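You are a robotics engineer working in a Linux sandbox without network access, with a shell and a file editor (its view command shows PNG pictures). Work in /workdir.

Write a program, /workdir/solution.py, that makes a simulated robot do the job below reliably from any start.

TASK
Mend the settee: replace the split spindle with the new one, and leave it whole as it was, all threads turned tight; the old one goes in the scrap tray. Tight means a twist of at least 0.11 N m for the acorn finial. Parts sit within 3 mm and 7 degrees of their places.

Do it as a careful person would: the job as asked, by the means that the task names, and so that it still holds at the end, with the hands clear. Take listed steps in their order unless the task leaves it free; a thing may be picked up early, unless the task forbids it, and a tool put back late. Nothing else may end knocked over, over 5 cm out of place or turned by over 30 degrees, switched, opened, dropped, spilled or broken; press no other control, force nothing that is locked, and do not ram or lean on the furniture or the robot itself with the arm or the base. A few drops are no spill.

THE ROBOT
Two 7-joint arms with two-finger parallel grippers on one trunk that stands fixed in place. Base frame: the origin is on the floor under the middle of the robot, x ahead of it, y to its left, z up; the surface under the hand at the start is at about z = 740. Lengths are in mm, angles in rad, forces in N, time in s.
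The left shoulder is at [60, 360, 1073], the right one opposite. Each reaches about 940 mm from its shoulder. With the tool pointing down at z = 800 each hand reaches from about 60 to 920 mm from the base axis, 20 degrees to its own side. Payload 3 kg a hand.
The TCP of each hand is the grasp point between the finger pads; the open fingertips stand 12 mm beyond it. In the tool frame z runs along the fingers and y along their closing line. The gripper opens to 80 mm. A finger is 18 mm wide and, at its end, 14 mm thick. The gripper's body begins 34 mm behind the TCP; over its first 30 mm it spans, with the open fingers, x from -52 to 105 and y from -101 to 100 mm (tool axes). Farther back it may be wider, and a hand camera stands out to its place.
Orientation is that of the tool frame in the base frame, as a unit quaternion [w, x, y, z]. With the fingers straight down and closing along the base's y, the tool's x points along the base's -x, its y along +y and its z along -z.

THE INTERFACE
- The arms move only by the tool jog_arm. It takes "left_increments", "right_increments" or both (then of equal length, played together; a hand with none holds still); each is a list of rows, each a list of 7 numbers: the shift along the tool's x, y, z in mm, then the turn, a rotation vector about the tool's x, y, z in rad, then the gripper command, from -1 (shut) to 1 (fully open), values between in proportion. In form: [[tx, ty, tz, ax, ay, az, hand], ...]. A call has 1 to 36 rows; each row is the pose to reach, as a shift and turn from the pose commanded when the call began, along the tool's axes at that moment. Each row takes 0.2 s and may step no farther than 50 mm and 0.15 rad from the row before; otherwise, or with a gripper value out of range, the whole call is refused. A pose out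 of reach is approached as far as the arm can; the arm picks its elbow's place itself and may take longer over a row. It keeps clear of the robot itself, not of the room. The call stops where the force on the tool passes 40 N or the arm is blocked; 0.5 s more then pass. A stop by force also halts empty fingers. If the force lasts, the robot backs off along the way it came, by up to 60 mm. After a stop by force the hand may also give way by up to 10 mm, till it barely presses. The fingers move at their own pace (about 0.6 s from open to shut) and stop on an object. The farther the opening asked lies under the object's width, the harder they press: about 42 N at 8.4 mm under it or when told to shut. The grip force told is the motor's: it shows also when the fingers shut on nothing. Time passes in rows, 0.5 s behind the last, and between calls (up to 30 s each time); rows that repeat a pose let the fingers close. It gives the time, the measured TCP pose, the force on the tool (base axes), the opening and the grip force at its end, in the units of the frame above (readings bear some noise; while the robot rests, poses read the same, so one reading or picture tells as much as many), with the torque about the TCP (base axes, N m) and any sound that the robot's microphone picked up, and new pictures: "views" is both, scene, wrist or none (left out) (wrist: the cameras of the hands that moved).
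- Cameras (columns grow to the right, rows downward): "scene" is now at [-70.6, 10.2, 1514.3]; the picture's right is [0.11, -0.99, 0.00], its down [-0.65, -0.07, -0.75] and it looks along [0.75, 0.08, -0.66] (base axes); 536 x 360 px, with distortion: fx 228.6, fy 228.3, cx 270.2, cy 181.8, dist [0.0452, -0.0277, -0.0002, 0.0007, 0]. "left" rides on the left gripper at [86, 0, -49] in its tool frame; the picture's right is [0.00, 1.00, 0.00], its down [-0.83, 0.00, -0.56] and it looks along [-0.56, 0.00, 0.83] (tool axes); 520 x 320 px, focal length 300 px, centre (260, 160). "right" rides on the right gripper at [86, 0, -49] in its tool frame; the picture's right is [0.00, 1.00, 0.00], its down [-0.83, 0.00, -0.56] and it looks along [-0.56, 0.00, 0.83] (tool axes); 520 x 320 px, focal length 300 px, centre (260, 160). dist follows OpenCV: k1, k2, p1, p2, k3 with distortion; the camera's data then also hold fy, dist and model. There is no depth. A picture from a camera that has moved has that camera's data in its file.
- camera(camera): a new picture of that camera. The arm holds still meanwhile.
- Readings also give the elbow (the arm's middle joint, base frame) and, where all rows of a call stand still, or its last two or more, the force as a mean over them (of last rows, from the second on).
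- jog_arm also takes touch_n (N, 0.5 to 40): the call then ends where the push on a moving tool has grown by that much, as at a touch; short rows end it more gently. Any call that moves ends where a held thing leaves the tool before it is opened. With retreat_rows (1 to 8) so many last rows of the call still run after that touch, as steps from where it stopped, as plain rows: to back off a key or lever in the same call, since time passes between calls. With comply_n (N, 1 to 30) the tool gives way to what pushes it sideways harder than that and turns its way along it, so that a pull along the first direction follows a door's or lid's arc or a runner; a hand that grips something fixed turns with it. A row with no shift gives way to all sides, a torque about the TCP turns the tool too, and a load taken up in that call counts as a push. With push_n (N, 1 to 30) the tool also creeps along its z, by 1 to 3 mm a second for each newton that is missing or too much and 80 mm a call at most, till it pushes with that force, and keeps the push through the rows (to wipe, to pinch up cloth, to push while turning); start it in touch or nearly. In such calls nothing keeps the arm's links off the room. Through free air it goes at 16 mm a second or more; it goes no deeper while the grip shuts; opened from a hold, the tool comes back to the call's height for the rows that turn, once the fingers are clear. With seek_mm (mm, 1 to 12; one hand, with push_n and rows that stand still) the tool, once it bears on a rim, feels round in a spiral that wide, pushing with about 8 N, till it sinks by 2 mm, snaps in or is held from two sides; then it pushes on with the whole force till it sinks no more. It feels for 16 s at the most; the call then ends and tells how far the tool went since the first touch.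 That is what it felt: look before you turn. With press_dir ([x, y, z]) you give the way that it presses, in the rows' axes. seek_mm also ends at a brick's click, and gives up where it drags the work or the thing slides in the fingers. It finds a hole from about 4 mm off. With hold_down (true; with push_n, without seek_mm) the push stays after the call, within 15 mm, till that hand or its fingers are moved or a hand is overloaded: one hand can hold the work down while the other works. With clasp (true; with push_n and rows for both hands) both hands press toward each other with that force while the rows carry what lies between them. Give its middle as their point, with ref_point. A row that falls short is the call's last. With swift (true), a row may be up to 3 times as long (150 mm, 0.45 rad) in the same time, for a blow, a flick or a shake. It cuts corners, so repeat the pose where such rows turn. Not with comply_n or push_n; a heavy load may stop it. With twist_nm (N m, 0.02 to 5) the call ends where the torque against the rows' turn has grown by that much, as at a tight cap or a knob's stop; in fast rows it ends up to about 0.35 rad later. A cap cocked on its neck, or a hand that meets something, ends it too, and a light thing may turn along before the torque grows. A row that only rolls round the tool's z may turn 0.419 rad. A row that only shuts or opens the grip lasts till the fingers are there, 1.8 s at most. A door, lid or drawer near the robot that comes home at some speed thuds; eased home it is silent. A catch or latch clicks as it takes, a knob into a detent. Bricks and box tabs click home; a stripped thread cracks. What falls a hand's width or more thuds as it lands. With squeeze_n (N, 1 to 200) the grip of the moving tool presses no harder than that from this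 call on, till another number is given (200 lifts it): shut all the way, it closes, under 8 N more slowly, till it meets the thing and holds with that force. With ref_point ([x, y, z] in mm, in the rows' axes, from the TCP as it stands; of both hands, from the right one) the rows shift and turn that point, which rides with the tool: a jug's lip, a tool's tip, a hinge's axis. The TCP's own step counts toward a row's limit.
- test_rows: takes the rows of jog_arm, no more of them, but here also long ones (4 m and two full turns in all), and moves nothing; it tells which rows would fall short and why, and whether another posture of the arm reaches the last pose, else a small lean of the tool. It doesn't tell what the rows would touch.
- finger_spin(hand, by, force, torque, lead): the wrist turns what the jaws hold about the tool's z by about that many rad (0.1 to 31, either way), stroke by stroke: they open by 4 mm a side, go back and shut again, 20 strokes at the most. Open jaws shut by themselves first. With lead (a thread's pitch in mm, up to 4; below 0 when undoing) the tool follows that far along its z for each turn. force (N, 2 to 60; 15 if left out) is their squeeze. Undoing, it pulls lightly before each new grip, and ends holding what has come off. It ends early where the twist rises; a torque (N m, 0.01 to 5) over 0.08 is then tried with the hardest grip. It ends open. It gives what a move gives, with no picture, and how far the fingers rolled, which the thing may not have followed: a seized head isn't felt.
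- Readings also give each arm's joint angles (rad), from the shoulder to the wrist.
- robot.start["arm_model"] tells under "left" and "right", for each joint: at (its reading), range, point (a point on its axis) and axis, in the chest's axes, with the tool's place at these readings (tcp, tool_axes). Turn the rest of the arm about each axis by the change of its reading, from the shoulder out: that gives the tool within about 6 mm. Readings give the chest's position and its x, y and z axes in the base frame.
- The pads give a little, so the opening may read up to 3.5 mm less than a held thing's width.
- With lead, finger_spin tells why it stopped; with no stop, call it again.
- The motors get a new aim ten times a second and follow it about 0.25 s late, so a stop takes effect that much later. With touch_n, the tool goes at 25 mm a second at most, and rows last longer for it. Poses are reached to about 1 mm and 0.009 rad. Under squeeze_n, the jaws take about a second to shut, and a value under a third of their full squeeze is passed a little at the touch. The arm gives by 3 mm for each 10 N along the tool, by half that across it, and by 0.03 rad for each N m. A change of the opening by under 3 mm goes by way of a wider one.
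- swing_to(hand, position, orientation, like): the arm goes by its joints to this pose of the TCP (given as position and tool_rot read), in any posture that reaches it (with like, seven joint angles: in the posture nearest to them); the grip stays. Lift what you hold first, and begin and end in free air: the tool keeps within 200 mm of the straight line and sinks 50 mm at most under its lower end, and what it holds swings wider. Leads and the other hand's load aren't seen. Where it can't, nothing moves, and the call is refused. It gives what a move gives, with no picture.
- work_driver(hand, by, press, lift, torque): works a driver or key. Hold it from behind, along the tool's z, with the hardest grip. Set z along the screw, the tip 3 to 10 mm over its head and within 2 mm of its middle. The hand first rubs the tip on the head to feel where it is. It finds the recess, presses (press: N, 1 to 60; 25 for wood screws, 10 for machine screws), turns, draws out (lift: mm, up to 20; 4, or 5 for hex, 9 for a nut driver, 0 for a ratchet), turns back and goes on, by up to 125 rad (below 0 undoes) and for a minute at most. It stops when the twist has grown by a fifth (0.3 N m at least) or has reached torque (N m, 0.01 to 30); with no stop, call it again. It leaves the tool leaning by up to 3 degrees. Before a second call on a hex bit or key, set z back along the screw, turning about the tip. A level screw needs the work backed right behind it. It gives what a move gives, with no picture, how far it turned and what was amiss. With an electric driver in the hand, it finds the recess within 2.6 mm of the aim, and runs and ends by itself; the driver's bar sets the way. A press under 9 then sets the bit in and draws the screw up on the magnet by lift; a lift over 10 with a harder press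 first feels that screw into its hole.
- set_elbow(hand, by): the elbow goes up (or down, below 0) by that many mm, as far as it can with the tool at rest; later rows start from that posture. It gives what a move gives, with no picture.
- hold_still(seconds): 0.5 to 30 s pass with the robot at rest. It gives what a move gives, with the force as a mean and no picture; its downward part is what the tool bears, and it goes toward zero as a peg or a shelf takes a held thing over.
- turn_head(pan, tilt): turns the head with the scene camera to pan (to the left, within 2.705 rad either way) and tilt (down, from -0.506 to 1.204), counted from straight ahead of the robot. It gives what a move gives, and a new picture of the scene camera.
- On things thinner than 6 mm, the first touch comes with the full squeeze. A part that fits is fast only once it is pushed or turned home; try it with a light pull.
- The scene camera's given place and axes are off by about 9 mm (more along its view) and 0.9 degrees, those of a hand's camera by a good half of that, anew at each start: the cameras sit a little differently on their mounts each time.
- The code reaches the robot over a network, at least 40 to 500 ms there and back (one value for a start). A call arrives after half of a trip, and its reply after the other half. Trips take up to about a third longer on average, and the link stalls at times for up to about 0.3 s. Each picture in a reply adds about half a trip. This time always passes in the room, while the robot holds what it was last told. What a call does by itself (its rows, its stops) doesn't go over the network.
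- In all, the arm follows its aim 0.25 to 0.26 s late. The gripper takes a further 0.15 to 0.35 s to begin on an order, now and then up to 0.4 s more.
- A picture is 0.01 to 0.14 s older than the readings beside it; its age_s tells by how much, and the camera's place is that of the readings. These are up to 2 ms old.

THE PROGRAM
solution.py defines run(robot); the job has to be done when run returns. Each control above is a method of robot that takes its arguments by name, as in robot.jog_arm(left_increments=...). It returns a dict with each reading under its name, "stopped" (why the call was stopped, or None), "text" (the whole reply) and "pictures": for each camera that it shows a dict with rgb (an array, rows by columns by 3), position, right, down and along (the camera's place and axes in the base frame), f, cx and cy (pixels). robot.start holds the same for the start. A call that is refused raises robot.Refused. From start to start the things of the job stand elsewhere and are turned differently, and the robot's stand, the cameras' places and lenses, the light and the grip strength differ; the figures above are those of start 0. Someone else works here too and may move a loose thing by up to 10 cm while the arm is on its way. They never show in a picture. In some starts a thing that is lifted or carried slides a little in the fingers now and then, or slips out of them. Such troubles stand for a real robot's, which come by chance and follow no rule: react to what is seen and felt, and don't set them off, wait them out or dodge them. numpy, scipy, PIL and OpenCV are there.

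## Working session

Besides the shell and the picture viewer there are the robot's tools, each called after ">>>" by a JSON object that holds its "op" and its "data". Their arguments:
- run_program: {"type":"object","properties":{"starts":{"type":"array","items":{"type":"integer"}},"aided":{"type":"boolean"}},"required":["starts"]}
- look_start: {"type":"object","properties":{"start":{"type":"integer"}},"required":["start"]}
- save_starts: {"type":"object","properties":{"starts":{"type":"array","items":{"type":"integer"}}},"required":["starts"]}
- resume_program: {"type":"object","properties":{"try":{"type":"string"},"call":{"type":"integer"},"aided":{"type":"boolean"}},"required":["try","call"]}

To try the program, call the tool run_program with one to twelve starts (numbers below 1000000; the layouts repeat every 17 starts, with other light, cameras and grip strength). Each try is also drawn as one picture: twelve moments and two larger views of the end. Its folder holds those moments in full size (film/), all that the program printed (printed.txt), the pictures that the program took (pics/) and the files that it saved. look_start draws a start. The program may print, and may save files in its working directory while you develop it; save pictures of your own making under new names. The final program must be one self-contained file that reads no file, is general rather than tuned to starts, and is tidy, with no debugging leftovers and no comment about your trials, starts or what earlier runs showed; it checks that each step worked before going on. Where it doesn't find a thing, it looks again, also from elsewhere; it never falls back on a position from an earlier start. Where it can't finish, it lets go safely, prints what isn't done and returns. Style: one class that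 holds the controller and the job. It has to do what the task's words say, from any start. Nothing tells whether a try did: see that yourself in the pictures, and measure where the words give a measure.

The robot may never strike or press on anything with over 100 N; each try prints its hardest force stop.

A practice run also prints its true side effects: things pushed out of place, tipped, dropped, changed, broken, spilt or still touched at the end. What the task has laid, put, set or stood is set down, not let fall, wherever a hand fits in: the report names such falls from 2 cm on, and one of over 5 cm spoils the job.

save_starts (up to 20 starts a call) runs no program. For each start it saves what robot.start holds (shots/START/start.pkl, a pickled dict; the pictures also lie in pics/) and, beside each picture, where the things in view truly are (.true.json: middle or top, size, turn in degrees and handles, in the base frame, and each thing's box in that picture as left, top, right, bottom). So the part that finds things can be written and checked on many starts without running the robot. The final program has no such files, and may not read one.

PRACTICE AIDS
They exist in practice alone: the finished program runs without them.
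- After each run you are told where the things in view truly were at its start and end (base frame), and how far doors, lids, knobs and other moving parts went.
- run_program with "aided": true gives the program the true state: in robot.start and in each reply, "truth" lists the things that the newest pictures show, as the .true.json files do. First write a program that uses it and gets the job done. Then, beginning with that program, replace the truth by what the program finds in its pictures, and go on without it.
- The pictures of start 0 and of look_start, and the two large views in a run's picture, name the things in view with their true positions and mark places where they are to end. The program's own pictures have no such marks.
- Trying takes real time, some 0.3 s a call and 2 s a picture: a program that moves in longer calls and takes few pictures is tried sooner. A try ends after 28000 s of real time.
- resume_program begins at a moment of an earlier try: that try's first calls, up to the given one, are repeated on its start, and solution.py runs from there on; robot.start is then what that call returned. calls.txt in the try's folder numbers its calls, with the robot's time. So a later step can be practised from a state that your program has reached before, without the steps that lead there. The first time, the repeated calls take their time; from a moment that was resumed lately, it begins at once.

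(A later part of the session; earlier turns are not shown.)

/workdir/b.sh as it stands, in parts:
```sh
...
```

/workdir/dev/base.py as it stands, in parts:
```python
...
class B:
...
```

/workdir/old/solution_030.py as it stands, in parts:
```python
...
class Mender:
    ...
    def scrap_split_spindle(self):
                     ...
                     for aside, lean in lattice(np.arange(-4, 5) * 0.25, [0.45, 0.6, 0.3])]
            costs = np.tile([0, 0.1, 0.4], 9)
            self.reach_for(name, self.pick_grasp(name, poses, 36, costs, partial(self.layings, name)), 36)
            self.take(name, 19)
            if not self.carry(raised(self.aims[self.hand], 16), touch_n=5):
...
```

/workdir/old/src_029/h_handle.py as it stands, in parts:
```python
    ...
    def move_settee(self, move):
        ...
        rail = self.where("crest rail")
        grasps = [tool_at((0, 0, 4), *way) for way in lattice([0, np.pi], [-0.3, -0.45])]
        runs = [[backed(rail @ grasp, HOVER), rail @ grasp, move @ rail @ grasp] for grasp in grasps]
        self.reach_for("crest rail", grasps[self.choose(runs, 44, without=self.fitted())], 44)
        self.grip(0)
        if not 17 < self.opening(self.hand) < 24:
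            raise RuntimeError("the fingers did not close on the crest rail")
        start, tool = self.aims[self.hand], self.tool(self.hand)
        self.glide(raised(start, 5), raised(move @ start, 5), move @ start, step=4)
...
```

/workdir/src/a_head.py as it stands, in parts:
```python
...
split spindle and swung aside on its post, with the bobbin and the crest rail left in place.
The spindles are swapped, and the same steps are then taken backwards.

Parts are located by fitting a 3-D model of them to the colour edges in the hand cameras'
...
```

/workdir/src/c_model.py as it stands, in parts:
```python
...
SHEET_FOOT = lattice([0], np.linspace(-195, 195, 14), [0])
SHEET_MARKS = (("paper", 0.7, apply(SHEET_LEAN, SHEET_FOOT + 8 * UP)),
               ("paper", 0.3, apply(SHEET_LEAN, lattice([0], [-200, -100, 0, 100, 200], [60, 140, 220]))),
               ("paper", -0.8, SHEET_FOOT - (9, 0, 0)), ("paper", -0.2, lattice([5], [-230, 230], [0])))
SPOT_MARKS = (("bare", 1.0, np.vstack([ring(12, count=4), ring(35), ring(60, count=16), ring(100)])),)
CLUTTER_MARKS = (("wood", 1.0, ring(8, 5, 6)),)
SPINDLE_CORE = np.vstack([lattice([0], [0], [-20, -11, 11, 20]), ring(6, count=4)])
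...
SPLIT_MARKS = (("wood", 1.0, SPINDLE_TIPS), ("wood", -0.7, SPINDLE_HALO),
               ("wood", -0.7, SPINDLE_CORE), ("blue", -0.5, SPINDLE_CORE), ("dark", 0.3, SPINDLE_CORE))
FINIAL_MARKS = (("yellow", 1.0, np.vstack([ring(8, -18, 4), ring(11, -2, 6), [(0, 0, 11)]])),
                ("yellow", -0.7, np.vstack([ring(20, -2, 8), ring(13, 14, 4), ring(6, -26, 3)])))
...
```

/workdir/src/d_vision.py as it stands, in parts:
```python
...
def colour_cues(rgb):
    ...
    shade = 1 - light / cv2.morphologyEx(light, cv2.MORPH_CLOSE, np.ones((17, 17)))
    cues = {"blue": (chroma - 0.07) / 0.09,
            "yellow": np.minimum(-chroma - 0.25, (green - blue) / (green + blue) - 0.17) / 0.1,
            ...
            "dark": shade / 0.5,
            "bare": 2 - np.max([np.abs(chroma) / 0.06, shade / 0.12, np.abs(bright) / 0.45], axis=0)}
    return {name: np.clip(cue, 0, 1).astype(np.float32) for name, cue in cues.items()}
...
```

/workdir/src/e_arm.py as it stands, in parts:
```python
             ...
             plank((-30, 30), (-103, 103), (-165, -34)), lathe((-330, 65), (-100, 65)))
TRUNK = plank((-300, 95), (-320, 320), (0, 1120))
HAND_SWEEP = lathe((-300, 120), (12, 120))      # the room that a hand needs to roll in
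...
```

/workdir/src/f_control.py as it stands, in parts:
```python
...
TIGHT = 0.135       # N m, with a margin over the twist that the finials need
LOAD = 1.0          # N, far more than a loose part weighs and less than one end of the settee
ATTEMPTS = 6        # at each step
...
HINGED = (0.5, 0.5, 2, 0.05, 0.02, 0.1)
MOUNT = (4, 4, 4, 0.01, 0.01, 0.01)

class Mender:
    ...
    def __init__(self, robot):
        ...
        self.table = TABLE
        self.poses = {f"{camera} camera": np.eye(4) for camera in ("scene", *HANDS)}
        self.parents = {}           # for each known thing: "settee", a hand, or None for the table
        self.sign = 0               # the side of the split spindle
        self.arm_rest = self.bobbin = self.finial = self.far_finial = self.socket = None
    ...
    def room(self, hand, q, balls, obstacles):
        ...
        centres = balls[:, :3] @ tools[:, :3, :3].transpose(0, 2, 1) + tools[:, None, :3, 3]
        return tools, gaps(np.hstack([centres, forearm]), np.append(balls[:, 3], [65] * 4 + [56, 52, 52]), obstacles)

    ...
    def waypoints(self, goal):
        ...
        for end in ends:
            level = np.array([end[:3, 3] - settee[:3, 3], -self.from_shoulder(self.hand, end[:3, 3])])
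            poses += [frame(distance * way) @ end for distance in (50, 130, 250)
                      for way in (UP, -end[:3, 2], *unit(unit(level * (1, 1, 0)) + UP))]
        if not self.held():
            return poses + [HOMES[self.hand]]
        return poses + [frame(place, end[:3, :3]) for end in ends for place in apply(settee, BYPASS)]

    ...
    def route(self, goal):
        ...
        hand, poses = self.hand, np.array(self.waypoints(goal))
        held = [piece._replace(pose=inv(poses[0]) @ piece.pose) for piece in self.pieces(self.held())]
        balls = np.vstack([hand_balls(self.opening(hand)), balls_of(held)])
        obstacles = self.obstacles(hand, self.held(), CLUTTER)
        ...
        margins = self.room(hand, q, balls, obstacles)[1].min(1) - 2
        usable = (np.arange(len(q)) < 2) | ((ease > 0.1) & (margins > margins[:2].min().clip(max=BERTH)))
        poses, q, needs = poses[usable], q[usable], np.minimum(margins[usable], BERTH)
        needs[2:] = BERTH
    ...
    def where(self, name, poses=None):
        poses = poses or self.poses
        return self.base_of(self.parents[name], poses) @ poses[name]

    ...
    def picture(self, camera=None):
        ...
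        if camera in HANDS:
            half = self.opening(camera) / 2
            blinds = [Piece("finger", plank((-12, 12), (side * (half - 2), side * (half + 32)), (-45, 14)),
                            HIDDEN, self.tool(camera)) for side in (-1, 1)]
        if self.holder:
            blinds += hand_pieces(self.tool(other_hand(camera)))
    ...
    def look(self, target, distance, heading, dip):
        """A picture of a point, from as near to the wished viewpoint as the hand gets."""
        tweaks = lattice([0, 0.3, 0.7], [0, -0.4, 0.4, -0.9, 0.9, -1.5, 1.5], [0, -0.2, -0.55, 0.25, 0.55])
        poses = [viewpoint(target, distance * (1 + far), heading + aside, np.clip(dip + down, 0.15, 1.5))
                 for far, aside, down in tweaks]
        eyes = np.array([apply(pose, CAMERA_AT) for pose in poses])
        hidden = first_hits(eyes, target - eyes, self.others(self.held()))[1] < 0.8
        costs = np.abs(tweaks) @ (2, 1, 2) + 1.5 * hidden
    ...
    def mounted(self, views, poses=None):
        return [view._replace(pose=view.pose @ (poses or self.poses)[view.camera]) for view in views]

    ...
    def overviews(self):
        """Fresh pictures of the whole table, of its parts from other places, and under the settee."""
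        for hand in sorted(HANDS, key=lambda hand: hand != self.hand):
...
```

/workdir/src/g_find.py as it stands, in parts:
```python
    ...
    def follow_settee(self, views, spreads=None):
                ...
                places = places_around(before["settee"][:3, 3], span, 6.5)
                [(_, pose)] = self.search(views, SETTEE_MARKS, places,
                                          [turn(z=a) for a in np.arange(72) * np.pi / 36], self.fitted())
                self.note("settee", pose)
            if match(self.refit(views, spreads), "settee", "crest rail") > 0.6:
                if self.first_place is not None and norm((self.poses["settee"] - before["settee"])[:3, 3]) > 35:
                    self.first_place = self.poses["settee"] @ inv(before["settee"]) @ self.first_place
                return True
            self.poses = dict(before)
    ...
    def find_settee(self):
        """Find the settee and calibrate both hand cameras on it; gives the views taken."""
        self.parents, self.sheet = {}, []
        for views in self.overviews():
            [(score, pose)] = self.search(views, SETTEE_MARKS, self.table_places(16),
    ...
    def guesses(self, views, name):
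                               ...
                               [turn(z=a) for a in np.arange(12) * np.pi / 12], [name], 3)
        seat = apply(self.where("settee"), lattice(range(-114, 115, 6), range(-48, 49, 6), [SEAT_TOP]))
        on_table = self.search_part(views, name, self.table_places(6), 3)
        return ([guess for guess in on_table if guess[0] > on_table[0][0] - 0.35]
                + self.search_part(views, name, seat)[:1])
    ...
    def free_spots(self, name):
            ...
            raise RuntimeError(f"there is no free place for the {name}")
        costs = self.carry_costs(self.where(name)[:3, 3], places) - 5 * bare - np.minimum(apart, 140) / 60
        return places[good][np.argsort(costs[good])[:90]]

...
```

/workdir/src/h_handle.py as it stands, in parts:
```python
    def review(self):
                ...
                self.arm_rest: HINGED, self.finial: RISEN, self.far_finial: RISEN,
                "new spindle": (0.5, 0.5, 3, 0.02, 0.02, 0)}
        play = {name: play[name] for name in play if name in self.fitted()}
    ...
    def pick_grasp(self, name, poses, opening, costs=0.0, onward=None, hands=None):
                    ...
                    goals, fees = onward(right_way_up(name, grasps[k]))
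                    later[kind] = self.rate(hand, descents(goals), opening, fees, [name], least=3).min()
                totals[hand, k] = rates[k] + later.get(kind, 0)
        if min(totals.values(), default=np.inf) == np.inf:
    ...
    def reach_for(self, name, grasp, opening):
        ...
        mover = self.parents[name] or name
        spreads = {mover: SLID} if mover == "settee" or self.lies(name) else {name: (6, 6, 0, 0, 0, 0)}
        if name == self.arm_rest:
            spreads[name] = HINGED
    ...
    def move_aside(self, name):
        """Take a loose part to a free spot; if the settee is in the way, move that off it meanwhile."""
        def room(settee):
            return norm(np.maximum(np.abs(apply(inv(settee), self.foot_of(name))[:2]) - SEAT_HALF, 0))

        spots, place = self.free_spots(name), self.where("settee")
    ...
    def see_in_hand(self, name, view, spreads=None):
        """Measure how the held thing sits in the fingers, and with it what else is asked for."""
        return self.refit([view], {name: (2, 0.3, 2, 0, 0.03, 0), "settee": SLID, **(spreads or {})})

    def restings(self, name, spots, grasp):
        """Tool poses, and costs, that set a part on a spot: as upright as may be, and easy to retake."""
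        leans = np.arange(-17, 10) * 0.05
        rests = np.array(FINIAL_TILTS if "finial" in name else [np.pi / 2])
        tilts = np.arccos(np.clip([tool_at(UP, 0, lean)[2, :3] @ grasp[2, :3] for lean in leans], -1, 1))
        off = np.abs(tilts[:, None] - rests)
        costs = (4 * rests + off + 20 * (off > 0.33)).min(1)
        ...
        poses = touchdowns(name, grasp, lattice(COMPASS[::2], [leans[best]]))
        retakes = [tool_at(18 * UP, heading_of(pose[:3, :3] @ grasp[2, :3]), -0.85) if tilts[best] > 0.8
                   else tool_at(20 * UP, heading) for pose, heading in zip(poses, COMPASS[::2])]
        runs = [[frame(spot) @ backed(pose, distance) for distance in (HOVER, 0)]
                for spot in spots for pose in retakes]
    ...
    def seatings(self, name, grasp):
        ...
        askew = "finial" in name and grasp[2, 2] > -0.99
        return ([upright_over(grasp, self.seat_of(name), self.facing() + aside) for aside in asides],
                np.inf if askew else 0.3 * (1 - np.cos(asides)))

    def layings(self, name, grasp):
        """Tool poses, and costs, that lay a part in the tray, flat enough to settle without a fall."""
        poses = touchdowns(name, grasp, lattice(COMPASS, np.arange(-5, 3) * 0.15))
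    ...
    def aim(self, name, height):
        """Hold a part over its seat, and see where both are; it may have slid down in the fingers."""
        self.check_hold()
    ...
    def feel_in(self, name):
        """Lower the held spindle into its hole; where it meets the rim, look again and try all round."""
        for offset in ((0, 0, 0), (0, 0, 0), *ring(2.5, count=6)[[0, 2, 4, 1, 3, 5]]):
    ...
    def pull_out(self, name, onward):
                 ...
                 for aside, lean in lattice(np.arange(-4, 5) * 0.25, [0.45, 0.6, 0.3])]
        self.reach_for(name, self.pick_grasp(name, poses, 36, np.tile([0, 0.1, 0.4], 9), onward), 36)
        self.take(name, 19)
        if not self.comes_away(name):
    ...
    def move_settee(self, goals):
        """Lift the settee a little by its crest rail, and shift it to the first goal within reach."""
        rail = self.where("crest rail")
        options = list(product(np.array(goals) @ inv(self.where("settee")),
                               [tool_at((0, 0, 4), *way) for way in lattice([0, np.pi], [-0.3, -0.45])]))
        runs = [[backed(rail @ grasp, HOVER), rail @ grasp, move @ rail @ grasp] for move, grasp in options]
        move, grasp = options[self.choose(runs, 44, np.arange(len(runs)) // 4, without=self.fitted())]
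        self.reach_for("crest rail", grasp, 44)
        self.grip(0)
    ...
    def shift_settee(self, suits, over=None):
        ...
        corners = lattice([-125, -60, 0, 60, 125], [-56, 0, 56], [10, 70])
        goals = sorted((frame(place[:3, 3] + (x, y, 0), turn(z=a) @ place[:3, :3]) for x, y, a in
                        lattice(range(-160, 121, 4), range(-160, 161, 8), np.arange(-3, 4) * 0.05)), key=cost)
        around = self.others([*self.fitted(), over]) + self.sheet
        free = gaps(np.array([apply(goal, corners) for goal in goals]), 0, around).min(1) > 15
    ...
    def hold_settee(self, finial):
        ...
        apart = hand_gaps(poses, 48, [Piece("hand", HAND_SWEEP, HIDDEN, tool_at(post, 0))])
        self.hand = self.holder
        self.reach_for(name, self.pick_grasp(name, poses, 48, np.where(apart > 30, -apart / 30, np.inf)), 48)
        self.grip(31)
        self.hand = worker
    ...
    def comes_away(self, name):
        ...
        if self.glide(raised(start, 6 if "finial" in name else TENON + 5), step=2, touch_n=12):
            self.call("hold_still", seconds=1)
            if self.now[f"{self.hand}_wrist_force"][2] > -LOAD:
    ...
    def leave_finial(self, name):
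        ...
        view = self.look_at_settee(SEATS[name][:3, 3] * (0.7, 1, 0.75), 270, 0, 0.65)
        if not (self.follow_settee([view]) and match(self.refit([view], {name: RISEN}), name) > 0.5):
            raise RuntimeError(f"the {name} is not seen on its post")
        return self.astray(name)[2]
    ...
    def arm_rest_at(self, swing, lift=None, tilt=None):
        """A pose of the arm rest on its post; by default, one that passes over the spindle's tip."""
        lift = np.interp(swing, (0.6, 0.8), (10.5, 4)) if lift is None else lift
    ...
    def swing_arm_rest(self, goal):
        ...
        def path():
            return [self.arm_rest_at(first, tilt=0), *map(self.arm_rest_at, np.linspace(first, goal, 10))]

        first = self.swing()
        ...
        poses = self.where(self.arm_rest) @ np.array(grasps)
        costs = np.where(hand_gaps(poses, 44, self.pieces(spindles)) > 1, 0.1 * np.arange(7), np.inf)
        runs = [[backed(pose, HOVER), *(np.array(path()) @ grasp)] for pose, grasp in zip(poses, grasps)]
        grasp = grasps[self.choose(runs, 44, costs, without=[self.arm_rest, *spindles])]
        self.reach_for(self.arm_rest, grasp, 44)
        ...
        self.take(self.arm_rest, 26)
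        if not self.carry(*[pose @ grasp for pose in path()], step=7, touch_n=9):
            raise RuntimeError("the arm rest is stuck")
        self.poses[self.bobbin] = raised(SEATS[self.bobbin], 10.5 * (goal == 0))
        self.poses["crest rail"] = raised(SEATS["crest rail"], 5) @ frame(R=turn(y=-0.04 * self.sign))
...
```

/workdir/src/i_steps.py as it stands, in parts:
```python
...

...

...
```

View /workdir/start0/pics/000_scene.png

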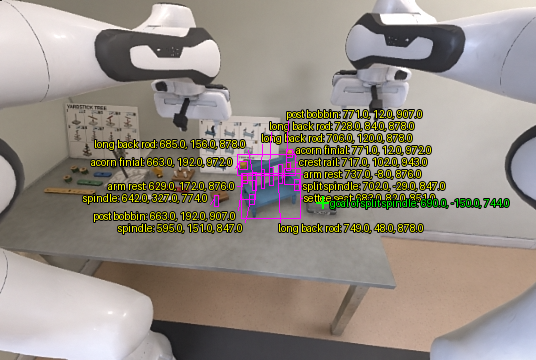

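```bash
cd /workdir; cat > e40.py <<'EOF'
from ed import *
# behaviour
rep("LOAD = 1.0          # N, far more than a loose part weighs and less than one end of the settee",
    "LOAD = 1.8          # N, far more than a loose part weighs and less than half of the settee")
rep('self.call("hold_still", seconds=1)', 'self.call("hold_still", seconds=2)')
rep('''        self.poses = {f"{camera} camera": np.eye(4) for camera in ("scene", *HANDS)}
        self.parents = {}  ''', '''        self.poses = {}             # of each known thing on its parent, and of the cameras' mounts
        self.parents = {}  ''')
rep('''        self.parents, self.sheet = {}, []
''', '''        self.poses = {f"{camera} camera": np.eye(4) for camera in ("scene", *HANDS)}
        self.parents, self.sheet = {}, []
''')
rep("except (RuntimeError, self.robot.Refused) as trouble:", "except (RuntimeError, ValueError, self.robot.Refused) as trouble:")
rep('''The spindles are swapped, and the same steps are then taken backwards.
''', '''The spindles are swapped, and the same steps are then taken backwards.  While one hand turns
a finial, the other one clasps the second finial so that the settee cannot turn along.
''')
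# layout
rep('''SHEET_MARKS = (("paper", 0.7, apply(SHEET_LEAN, SHEET_FOOT + 8 * UP)),
               ("paper", 0.3, apply(SHEET_LEAN, lattice([0], [-200, -100, 0, 100, 200], [60, 140, 220]))),
               ("paper", -0.8, SHEET_FOOT - (9, 0, 0)), ("paper", -0.2, lattice([5], [-230, 230], [0])))
SPOT_MARKS = (("bare", 1.0, np.vstack([ring(12, count=4), ring(35), ring(60, count=16), ring(100)])),)
''', '''SHEET_FACE = lattice([0], [-200, -100, 0, 100, 200], [60, 140, 220])
SHEET_MARKS = (("paper", 0.7, apply(SHEET_LEAN, SHEET_FOOT + 8 * UP)),
               ("paper", 0.3, apply(SHEET_LEAN, SHEET_FACE)),
               ("paper", -0.8, SHEET_FOOT - (9, 0, 0)),
               ("paper", -0.2, lattice([5], [-230, 230], [0])))
SPOT = np.vstack([ring(12, count=4), ring(35), ring(60, count=16), ring(100)])
SPOT_MARKS = (("bare", 1.0, SPOT),)
''')
rep('''               ("wood", -0.7, SPINDLE_CORE), ("blue", -0.5, SPINDLE_CORE), ("dark", 0.3, SPINDLE_CORE))''',
    '''               ("wood", -0.7, SPINDLE_CORE), ("blue", -0.5, SPINDLE_CORE),
               ("dark", 0.3, SPINDLE_CORE))''')
rep('''    cues = {"blue"''', '''    busy = np.max([np.abs(chroma) / 0.06, shade / 0.12, np.abs(bright) / 0.45], axis=0)
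    cues = {"blue"''')
rep('''"bare": 2 - np.max([np.abs(chroma) / 0.06, shade / 0.12, np.abs(bright) / 0.45], axis=0)}''', '''"bare": 2 - busy}''')
rep('''        return tools, gaps(np.hstack([centres, forearm]), np.append(balls[:, 3], [65] * 4 + [56, 52, 52]), obstacles)''',
    '''        radii = np.append(balls[:, 3], FOREARM_RADII)
        return tools, gaps(np.hstack([centres, forearm]), radii, obstacles)''')
rep('''TRUNK = plank(''', '''FOREARM_RADII = (65, 65, 65, 65, 56, 52, 52)     # five balls from elbow to wrist, two beside that
TRUNK = plank(''')
rep('''            level = np.array([end[:3, 3] - settee[:3, 3], -self.from_shoulder(self.hand, end[:3, 3])])
            poses += [frame(distance * way) @ end for distance in (50, 130, 250)
                      for way in (UP, -end[:3, 2], *unit(unit(level * (1, 1, 0)) + UP))]
''', '''            away = [end[:3, 3] - settee[:3, 3], -self.from_shoulder(self.hand, end[:3, 3])]
            slants = unit(unit(np.multiply(away, (1, 1, 0))) + UP)
            poses += [frame(distance * way) @ end for distance in (50, 130, 250)
                      for way in (UP, -end[:3, 2], *slants)]
''')
rep('''        return poses + [frame(place, end[:3, :3]) for end in ends for place in apply(settee, BYPASS)]''',
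    '''        places = apply(settee, BYPASS)
        return poses + [frame(place, end[:3, :3]) for end in ends for place in places]''')
rep('''        held = [piece._replace(pose=inv(poses[0]) @ piece.pose) for piece in self.pieces(self.held())]''',
    '''        held = [piece._replace(pose=inv(poses[0]) @ piece.pose)
                for piece in self.pieces(self.held())]''')
rep('''        usable = (np.arange(len(q)) < 2) | ((ease > 0.1) & (margins > margins[:2].min().clip(max=BERTH)))
''', '''        usable = (ease > 0.1) & (margins > min(*margins[:2], BERTH))
        usable[:2] = True
''')
rep('''            half = self.opening(camera) / 2
            blinds = [Piece("finger", plank((-12, 12), (side * (half - 2), side * (half + 32)), (-45, 14)),
                            HIDDEN, self.tool(camera)) for side in (-1, 1)]
''', '''            span = self.opening(camera) / 2 + np.array([-2, 32])
            blinds = [Piece("finger", plank((-12, 12), side * span, (-45, 14)), HIDDEN,
                            self.tool(camera)) for side in (-1, 1)]
''')
rep('''        tweaks = lattice([0, 0.3, 0.7], [0, -0.4, 0.4, -0.9, 0.9, -1.5, 1.5], [0, -0.2, -0.55, 0.25, 0.55])
        poses = [viewpoint(target, distance * (1 + far), heading + aside, np.clip(dip + down, 0.15, 1.5))
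                 for far, aside, down in tweaks]
''', '''        tweaks = lattice([0, 0.3, 0.7], [0, -0.4, 0.4, -0.9, 0.9, -1.5, 1.5],
                         [0, -0.2, -0.55, 0.25, 0.55])
        poses = [viewpoint(target, distance * (1 + far), heading + aside,
                           np.clip(dip + down, 0.15, 1.5)) for far, aside, down in tweaks]
''')
rep('''        return [view._replace(pose=view.pose @ (poses or self.poses)[view.camera]) for view in views]''',
    '''        poses = poses or self.poses
        return [view._replace(pose=view.pose @ poses[view.camera]) for view in views]''')
rep('''"""Fresh pictures of the whole table, of its parts from other places, and under the settee."""''',
    '''"""Fresh pictures: of the whole table, of parts of it, and of what is under the settee."""''')
rep('''                [(_, pose)] = self.search(views, SETTEE_MARKS, places,
                                          [turn(z=a) for a in np.arange(72) * np.pi / 36], self.fitted())
''', '''                turns = [turn(z=a) for a in np.arange(72) * np.pi / 36]
                [(_, pose)] = self.search(views, SETTEE_MARKS, places, turns, self.fitted())
''')
rep('''                if self.first_place is not None and norm((self.poses["settee"] - before["settee"])[:3, 3]) > 35:
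                    self.first_place = self.poses["settee"] @ inv(before["settee"]) @ self.first_place
''', '''                was, found = before["settee"], self.poses["settee"]
                if self.first_place is not None and norm((found - was)[:3, 3]) > 35:
                    self.first_place = found @ inv(was) @ self.first_place      # someone moved it
''')
rep('''        seat = apply(self.where("settee"), lattice(range(-114, 115, 6), range(-48, 49, 6), [SEAT_TOP]))
''', '''        seat = apply(self.where("settee"),
                     lattice(range(-114, 115, 6), range(-48, 49, 6), [SEAT_TOP]))
''')
rep('''        costs = self.carry_costs(self.where(name)[:3, 3], places) - 5 * bare - np.minimum(apart, 140) / 60
''', '''        costs = (self.carry_costs(self.where(name)[:3, 3], places)
                 - 5 * bare - np.minimum(apart, 140) / 60)
''')
rep('''                    later[kind] = self.rate(hand, descents(goals), opening, fees, [name], least=3).min()
''', '''                    later[kind] = min(self.rate(hand, descents(goals), opening, fees, [name],
                                                least=3))
''')
rep('''        spreads = {mover: SLID} if mover == "settee" or self.lies(name) else {name: (6, 6, 0, 0, 0, 0)}
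''', '''        spreads = {mover: SLID if mover == "settee" or self.lies(name) else (6, 6, 0, 0, 0, 0)}
''')
rep('''"""Take a loose part to a free spot; if the settee is in the way, move that off it meanwhile."""''',
    '''"""Take a loose part to a free spot; if the settee is in the way, shift that meanwhile."""''')
rep('''            return norm(np.maximum(np.abs(apply(inv(settee), self.foot_of(name))[:2]) - SEAT_HALF, 0))
''', '''            foot = apply(inv(settee), self.foot_of(name))
            return norm(np.maximum(np.abs(foot[:2]) - SEAT_HALF, 0))
''')
rep('''        return self.refit([view], {name: (2, 0.3, 2, 0, 0.03, 0), "settee": SLID, **(spreads or {})})''',
    '''        return self.refit([view], {name: GRIPPED, "settee": SLID, **(spreads or {})})''')
rep('''MOUNT = (4, 4, 4''', '''GRIPPED = (2, 0.3, 2, 0, 0.03, 0)
MOUNT = (4, 4, 4''')
rep('''"""Tool poses, and costs, that set a part on a spot: as upright as may be, and easy to retake."""''',
    '''"""Tool poses, and costs, that set a part on a spot, upright and easy to retake at best."""''')
rep('''        tilts = np.arccos(np.clip([tool_at(UP, 0, lean)[2, :3] @ grasp[2, :3] for lean in leans], -1, 1))
''', '''        upright = [tool_at(UP, 0, lean)[2, :3] @ grasp[2, :3] for lean in leans]
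        tilts = np.arccos(np.clip(upright, -1, 1))
''')
rep('''        retakes = [tool_at(18 * UP, heading_of(pose[:3, :3] @ grasp[2, :3]), -0.85) if tilts[best] > 0.8
                   else tool_at(20 * UP, heading) for pose, heading in zip(poses, COMPASS[::2])]
''', '''        if tilts[best] > 0.8:
            retakes = [tool_at(18 * UP, heading_of(axis), -0.85)
                       for axis in poses[:, :3, :3] @ grasp[2, :3]]
        else:
            retakes = [tool_at(20 * UP, heading) for heading in COMPASS[::2]]
''')
rep('''        return ([upright_over(grasp, self.seat_of(name), self.facing() + aside) for aside in asides],
                np.inf if askew else 0.3 * (1 - np.cos(asides)))
''', '''        poses = [upright_over(grasp, self.seat_of(name), self.facing() + aside) for aside in asides]
        return poses, np.inf if askew else 0.3 * (1 - np.cos(asides))
''')
rep('''"""Tool poses, and costs, that lay a part in the tray, flat enough to settle without a fall."""''',
    '''"""Tool poses, and costs, that lay a part in the tray, flat enough not to fall over."""''')
rep('''"""Hold a part over its seat, and see where both are; it may have slid down in the fingers."""''',
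    '''"""Hold a part over its seat, and see where both are; it may have slid in the fingers."""''')
rep('''"""Lower the held spindle into its hole; where it meets the rim, look again and try all round."""''',
    '''"""Lower the held spindle into its hole; if it meets the rim, look again and try around."""''')
rep('''        self.reach_for(name, self.pick_grasp(name, poses, 36, np.tile([0, 0.1, 0.4], 9), onward), 36)
''', '''        costs = np.tile([0, 0.1, 0.4], 9)
        self.reach_for(name, self.pick_grasp(name, poses, 36, costs, onward), 36)
''')
rep('''"""Lift the settee a little by its crest rail, and shift it to the first goal within reach."""''',
    '''"""Lift the settee a little by its crest rail, and shift it to the first goal in reach."""''')
rep('''        options = list(product(np.array(goals) @ inv(self.where("settee")),
                               [tool_at((0, 0, 4), *way) for way in lattice([0, np.pi], [-0.3, -0.45])]))
        runs = [[backed(rail @ grasp, HOVER), rail @ grasp, move @ rail @ grasp] for move, grasp in options]
        move, grasp = options[self.choose(runs, 44, np.arange(len(runs)) // 4, without=self.fitted())]
''', '''        grasps = [tool_at((0, 0, 4), *way) for way in lattice([0, np.pi], [-0.3, -0.45])]
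        options = list(product(np.array(goals) @ inv(self.where("settee")), grasps))
        runs = [[backed(rail @ grasp, HOVER), rail @ grasp, move @ rail @ grasp]
                for move, grasp in options]
        costs = np.arange(len(runs)) // len(grasps)
        move, grasp = options[self.choose(runs, 44, costs, without=self.fitted())]
''')
rep('''        goals = sorted((frame(place[:3, 3] + (x, y, 0), turn(z=a) @ place[:3, :3]) for x, y, a in
                        lattice(range(-160, 121, 4), range(-160, 161, 8), np.arange(-3, 4) * 0.05)), key=cost)
''', '''        moves = lattice(range(-160, 121, 4), range(-160, 161, 8), np.arange(-3, 4) * 0.05)
        goals = sorted((frame(place[:3, 3] + (x, y, 0), turn(z=a) @ place[:3, :3])
                        for x, y, a in moves), key=cost)
''')
rep('''        self.hand = self.holder
        self.reach_for(name, self.pick_grasp(name, poses, 48, np.where(apart > 30, -apart / 30, np.inf)), 48)
''', '''        costs = np.where(apart > 30, -apart / 30, np.inf)
        self.hand = self.holder
        self.reach_for(name, self.pick_grasp(name, poses, 48, costs), 48)
''')
rep('''        if not (self.follow_settee([view]) and match(self.refit([view], {name: RISEN}), name) > 0.5):
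''', '''        if not self.follow_settee([view]) or match(self.refit([view], {name: RISEN}), name) <= 0.5:
''')
rep('''"""A pose of the arm rest on its post; by default, one that passes over the spindle's tip."""''',
    '''"""A pose of the arm rest on its post; by default, one that clears the spindle's tip."""''')
rep('''            return [self.arm_rest_at(first, tilt=0), *map(self.arm_rest_at, np.linspace(first, goal, 10))]
''', '''            return np.array([self.arm_rest_at(first, tilt=0),
                             *map(self.arm_rest_at, np.linspace(first, goal, 10))])
''')
rep('''        costs = np.where(hand_gaps(poses, 44, self.pieces(spindles)) > 1, 0.1 * np.arange(7), np.inf)
        runs = [[backed(pose, HOVER), *(np.array(path()) @ grasp)] for pose, grasp in zip(poses, grasps)]
''', '''        clear = hand_gaps(poses, 44, self.pieces(spindles)) > 1
        costs = np.where(clear, 0.1 * np.arange(len(grasps)), np.inf)
        runs = [[backed(pose, HOVER), *path() @ grasp] for pose, grasp in zip(poses, grasps)]
''')
rep('''self.carry(*[pose @ grasp for pose in path()], step=7, touch_n=9)''', '''self.carry(*path() @ grasp, step=7, touch_n=9)''')
rep('''        self.poses["crest rail"] = raised(SEATS["crest rail"], 5) @ frame(R=turn(y=-0.04 * self.sign))
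''', '''        self.poses["crest rail"] = SEATS["crest rail"] @ frame(5 * UP, turn(y=-0.04 * self.sign))
''')
rep('''            return max(norm(self.from_shoulder(self.hands_for(name)[0], apply(place, SEATS[name][:3, 3]))[:2])
                       for name in (self.finial, self.far_finial))
''', '''            ways = [self.from_shoulder(self.hands_for(name)[0], apply(place, SEATS[name][:3, 3]))
                    for name in (self.finial, self.far_finial)]
            return max(norm(way[:2]) for way in ways)
''')
rep('''        self.see_in_hand(self.arm_rest, self.picture(), {"new spindle": (0.5, 0.5, 0, 0.02, 0.02, 0)})
''', '''        self.see_in_hand(self.arm_rest, self.picture(), {"new spindle": LEANING})
''')
rep('''GRIPPED = (''', '''LEANING = (0.5, 0.5, 0, 0.02, 0.02, 0)
GRIPPED = (''')
rep('''"new spindle": (0.5, 0.5, 3, 0.02, 0.02, 0)}''', '''"new spindle": np.add(LEANING, RISEN)}''')
rep('''        self.carry(self.arm_rest_at(0, tilt=0) @ grasp, self.arm_rest_at(0, -2, 0) @ grasp, step=2, touch_n=6)
''', '''        self.carry(self.arm_rest_at(0, tilt=0) @ grasp, self.arm_rest_at(0, -2, 0) @ grasp,
                   step=2, touch_n=6)
''')
rep('''            self.fetch(name, partial(self.seatings, name), leans=[0], hands=self.hands_for(name)[:1])
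''', '''            self.fetch(name, partial(self.seatings, name), leans=[0],
                       hands=self.hands_for(name)[:1])
''')
rep('''        for name in (self.finial, self.far_finial, "crest rail", self.bobbin, self.arm_rest, "new spindle"):
''', '''        for name in (self.finial, self.far_finial, "crest rail", self.bobbin, self.arm_rest,
                     "new spindle"):
''')
rep('''            if self.parents[name] is None and norm(self.foot_of(name)[:2] - self.seat_of(name)[:2]) < 20:
                self.note(name, self.where("settee") @ raised(SEATS.get(name, self.socket), rise), "settee")
''', '''            off_seat = norm((self.foot_of(name) - self.seat_of(name))[:2])
            if self.parents[name] is None and off_seat < 20:
                seat = self.where("settee") @ SEATS.get(name, self.socket)
                self.note(name, raised(seat, rise), "settee")
''')
rep('''        if steps:
            self.attempt("let go", self.withdraw)
        self.attempt("take the hands clear", self.stand_down)
        print("Not done: " + "; ".join(text for text, _ in steps) if steps else "The settee is mended.")
''', '''        if steps:
            self.attempt("let go", self.withdraw)
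        undone = [text for text, _ in steps]
        if not self.attempt("take the hands clear", self.stand_down):
            undone.append("take the hands clear")
        print("Not done: " + "; ".join(undone) if undone else "The settee is mended.")
''')
EOF
python3 e40.py && awk 'length>100 {print FILENAME":"FNR": "length": "$0}' src/*.py; cat src/*.py > /tmp/clean.py; python3 -m pyflakes /tmp/clean.py 2>&1 | head; cat plan.py | head -70
```

```text
python3.13: No module named pyflakes
"""kinematic stand-in for the robot, to check planning on all layouts"""
from lib import *
import inspect as insp, traceback
class Dummy:
    class Refused(Exception): pass
    def __init__(s, start): s.start = start
class AllFound(dict):
    def __missing__(s, k): return 100
class Plan(Mender):
    def __init__(s, n, verbose=0):
        st = pickle.load(open(f'shots/{n}/start.pkl', 'rb')); s.verbose = verbose; s.n = n
        super().__init__(Dummy(st)); s.now = dict(st); s.calls = 0; s.pics = 0; s.worst = []
    def put(s, hand, T):
        q, e = s.solve(hand, [T])
        if e[0] < 0.03: s.worst.append(('ease', round(float(e[0]), 2), [f.function for f in insp.stack()[2:7]]))
        x, y, z, w = Rotation.from_matrix(T[:3, :3]).as_quat()
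        s.now[f'{hand}_position'] = T[:3, 3].copy(); s.now[f'{hand}_tool_rot'] = [w, x, y, z]; s.now[f'{hand}_joint angles'] = q[0]
    def call(s, control, **a):
        s.calls += 1; h = s.hand; s.now['text'] = ''; stack = [f.function for f in insp.stack()[1:8]]
        stopped = None
        if control == 'swing_to':
            w, x, y, z = a['orientation']; s.put(h, frame(a['position'], Rotation.from_quat([x, y, z, w]).as_matrix()))
        elif control == 'hold_still':
            s.now[f"{h}_wrist_force"] = [0, 0, -4 if 'set_on_post' in stack else 0]
        elif control == 'jog_arm':
            rows = np.array(a[f'{h}_increments']); assert len(rows) <= 36
            d = np.diff(np.vstack([np.zeros(7), rows]), axis=0); assert norm(d[:, :3], axis=1).max() <= 50
            if 'roll' in stack or 'regrip' in stack:
                q6 = s.now[f'{h}_joint angles'][6]; w0 = s.wrist(); s.put(h, s.aims[h] @ nudge(rows[-1][:6]))
            else: s.put(h, s.aims[h] @ nudge(rows[-1][:6]))
            op = (rows[-1][6] + 1) * 40
            if op < 1:
                tcp = s.tool(h)[:3, 3]
                near = min([n for n in s.parents if n not in ('settee', 'scrap tray')], key=lambda n: gaps(tcp[None], 0, s.pieces([n]))[0])
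                if gaps(tcp[None], 0, s.pieces([near]))[0] < 4:
                    op = 27 if 'finial' in near else 25.4 if 'arm rest' in near else 21 if 'rail' in near else 17.8
            s.now[f'{h}_opening'] = op
            s.now[f'{h}_ft_torque'] = [0, 0, 0.14]; s.now[f"{h}_wrist_force"] = [0, 0, 10]
            if 'twist_nm' in a: stopped = 'twist'
            if 'touch_n' in a and s.expect_touch(stack, a, rows): stopped = 'touch'
        s.now['stopped'] = stopped
        return stopped
    def expect_touch(s, stack, a, rows):
        return ('set_down' in stack and a['touch_n'] == 2.5) or ('set_on_post' in stack and a['touch_n'] == 4)
    def picture(s, camera=None):
        s.pics += 1
        return View('left camera', None, None, None, np.eye(4), None, None, None, [])
    def refit(s, views, spreads, reaches=None): return Fit(0, AllFound(), AllFound())
    def leave_finial(s, name):
        super().leave_finial(name); st = [f.function for f in insp.stack()]
        z = 2.0 if 'ease_far_finial' in st else 0.0
        s.poses[name] = raised(SEATS[name], z); return z
    def setup(s):
        T = truth(s.n); s.T = T; return T
    def survey(s):
        T = truth(s.n); c = T['settee seat']; s.parents = {}
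        pose = frame((*c['centre'][:2], 740), turn(z=np.radians(c['yaw'])))
        s.note('settee', pose)
        for name, seat in SEATS.items(): s.note(name, pose @ seat, 'settee')
        split = 'right' if apply(inv(pose), T['split spindle']['centre'])[0] > 0 else 'left'; sound = 'left' if split == 'right' else 'right'
        s.use('right'); s.go(HOMES['right']); s.use('left'); s.go(HOMES['left'])
        s.sign, s.socket = SIDES[split], SEATS[f"{split} spindle"]
        s.arm_rest, s.bobbin = f"{split} arm rest", f"{split} bobbin"
        s.finial, s.far_finial = f"{split} finial", f"{sound} finial"
        s.note("split spindle", s.where(f"{split} spindle"), "settee"); del s.parents[f"{split} spindle"]
        s.first_place = s.where("settee")
        t = T['doll scrap tray']; s.note('scrap tray', frame((*t['top'][:2], 740), turn(z=np.radians(t['yaw']))))
        s.note('new spindle', frame(T['spindle']['centre']))
        x, y = [(884,275),(820,425),(828,375),(836,325),(820,275),(825,220),(876,175),(804,225),(796,225),(852,200),(828,225),(820,175),(868,275),(812,125),(924,150),(828,425),(860,150)][s.n]
        s.sheet = [Piece("sheet", SHEET, HIDDEN, frame((x - 10, y, 740)) @ SHEET_LEAN)]
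```

```bash
cd /workdir; python3 - <<'EOF'
s=open('plan.py').read()
s=s.replace("c = T['settee seat']; s.parents = {}","c = T['settee seat']; s.parents = {}; s.poses = {f'{k} camera': np.eye(4) for k in ('scene', *HANDS)}")
open('plan.py','w').write(s)
EOF
head -12 lib.py; seq 0 16 | xargs -P 2 -n 1 python3 plan.py 2>&1 | cut -c1-170 | tail -40
```

```text
import pickle,sys,time,glob,json,os
exec(''.join(open(f).read() for f in sorted(glob.glob('/workdir/src/*.py'))))
np.set_printoptions(precision=2,suppress=True,linewidth=170)
def truth(s):
    T={}
    for f in glob.glob(f'/workdir/shots/{s}/pics/*.true.json'):
        for t in json.load(open(f))['things']:
            if t['name']=='spindle' and t['centre'][2]>800: continue
            T[t['name']]=t
    return T
def view_of(shot):
    d = dict(shot['view']); rgb = d['rgb'].astype(np.float32)
1 ok 202 44 llrrrrrlrlll 12s [('l', 165, 0.45, 63), ('r', -14, 0.45, 63), ('r', -14, 0.45, 63)]
0 ok 223 52 llrrrlrrrlll 16s [('l', 180, 0.45, 64), ('r', -14, 0.45, 63), ('r', -14, 0.45, 63)]
2 ok 200 44 llrrrrrrrlll 14s [('l', -165, 0.3, 54), ('r', 14, 0.45, 63), ('r', 14, 0.45, 63)]
3 ok 208 44 llrlrlllrlll 14s [('l', -165, 0.45, 63), ('r', -14, 0.45, 63), ('r', -14, 0.45, 63)]
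4 ok 203 44 llrrrlrrrlll 16s [('l', -165, 0.45, 63), ('r', -14, 0.45, 63), ('r', -14, 0.45, 63)]
5 ok 206 44 llrrrlrrrlll 13s [('l', 179, 0.45, 64), ('r', 0, 0.45, 64), ('r', 0, 0.45, 64)]
7 ok 210 44 llllrlllrlll 16s [('l', -165, 0.45, 63), ('r', 0, 0.45, 64), ('r', 0, 0.45, 64)]
6 ok 230 52 lllrrlrrrlll 18s [('l', -180, 0.45, 64), ('r', 0, 0.45, 64), ('r', 0, 0.45, 64)]
9 ok 203 44 llrrrlrrrlll 14s [('l', 180, 0.45, 64), ('r', 0, 0.45, 64), ('r', 0, 0.45, 64)]
8 ok 203 44 llrrrlrrrlll 16s [('l', 180, 0.45, 64), ('r', 0, 0.45, 64), ('r', 0, 0.45, 64)]
10 ok 224 52 llrrrrrrrlrr 19s [('l', 180, 0.45, 64), ('r', 0, 0.45, 64), ('r', 0, 0.45, 64)]
11 ok 203 44 llrrrlllrlll 18s [('l', -165, 0.45, 63), ('r', 0, 0.45, 64), ('r', 0, 0.45, 64)]
13 ok 208 44 lllrrlrrrlll 15s [('l', -180, 0.45, 64), ('r', 0, 0.45, 64), ('r', 0, 0.45, 64)]
12 ok 226 52 llrrrlllrlll 21s [('l', -165, 0.45, 63), ('r', 14, 0.45, 63), ('r', 14, 0.45, 63)]
14 ok 206 44 llllrllrrlll 16s [('l', -165, 0.45, 63), ('r', 0, 0.45, 64), ('r', 0, 0.45, 64)]
15 ok 196 44 llrrrrrrrlll 15s [('l', -179, 0.45, 64), ('r', 14, 0.45, 63), ('r', 14, 0.45, 63)]
16 ok 200 44 llrrrlrrrlll 15s [('l', -180, 0.45, 64), ('r', 0, 0.15, 46), ('r', 0, 0.15, 46)]
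```

```bash
cd /workdir; cat dev/r_steps.py; cp -r src old/src_034; ./b.sh r_steps
```

```text
def run(robot):
    m = Dev(robot)
    global ATTEMPTS
    if TRIES: ATTEMPTS = TRIES
    try:
        if RESUME: m.load(RESUME)
        steps = m.steps()[FIRST:LAST]; m.steps = lambda: steps
        if LAST < 12:
            for st in steps:
                if not m.attempt(*st): break
        else: m.mend()
    except Exception: print(traceback.format_exc()[-900:]); m.log(traceback.format_exc()[-300:])
    m.finish()
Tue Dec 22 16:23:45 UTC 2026
```

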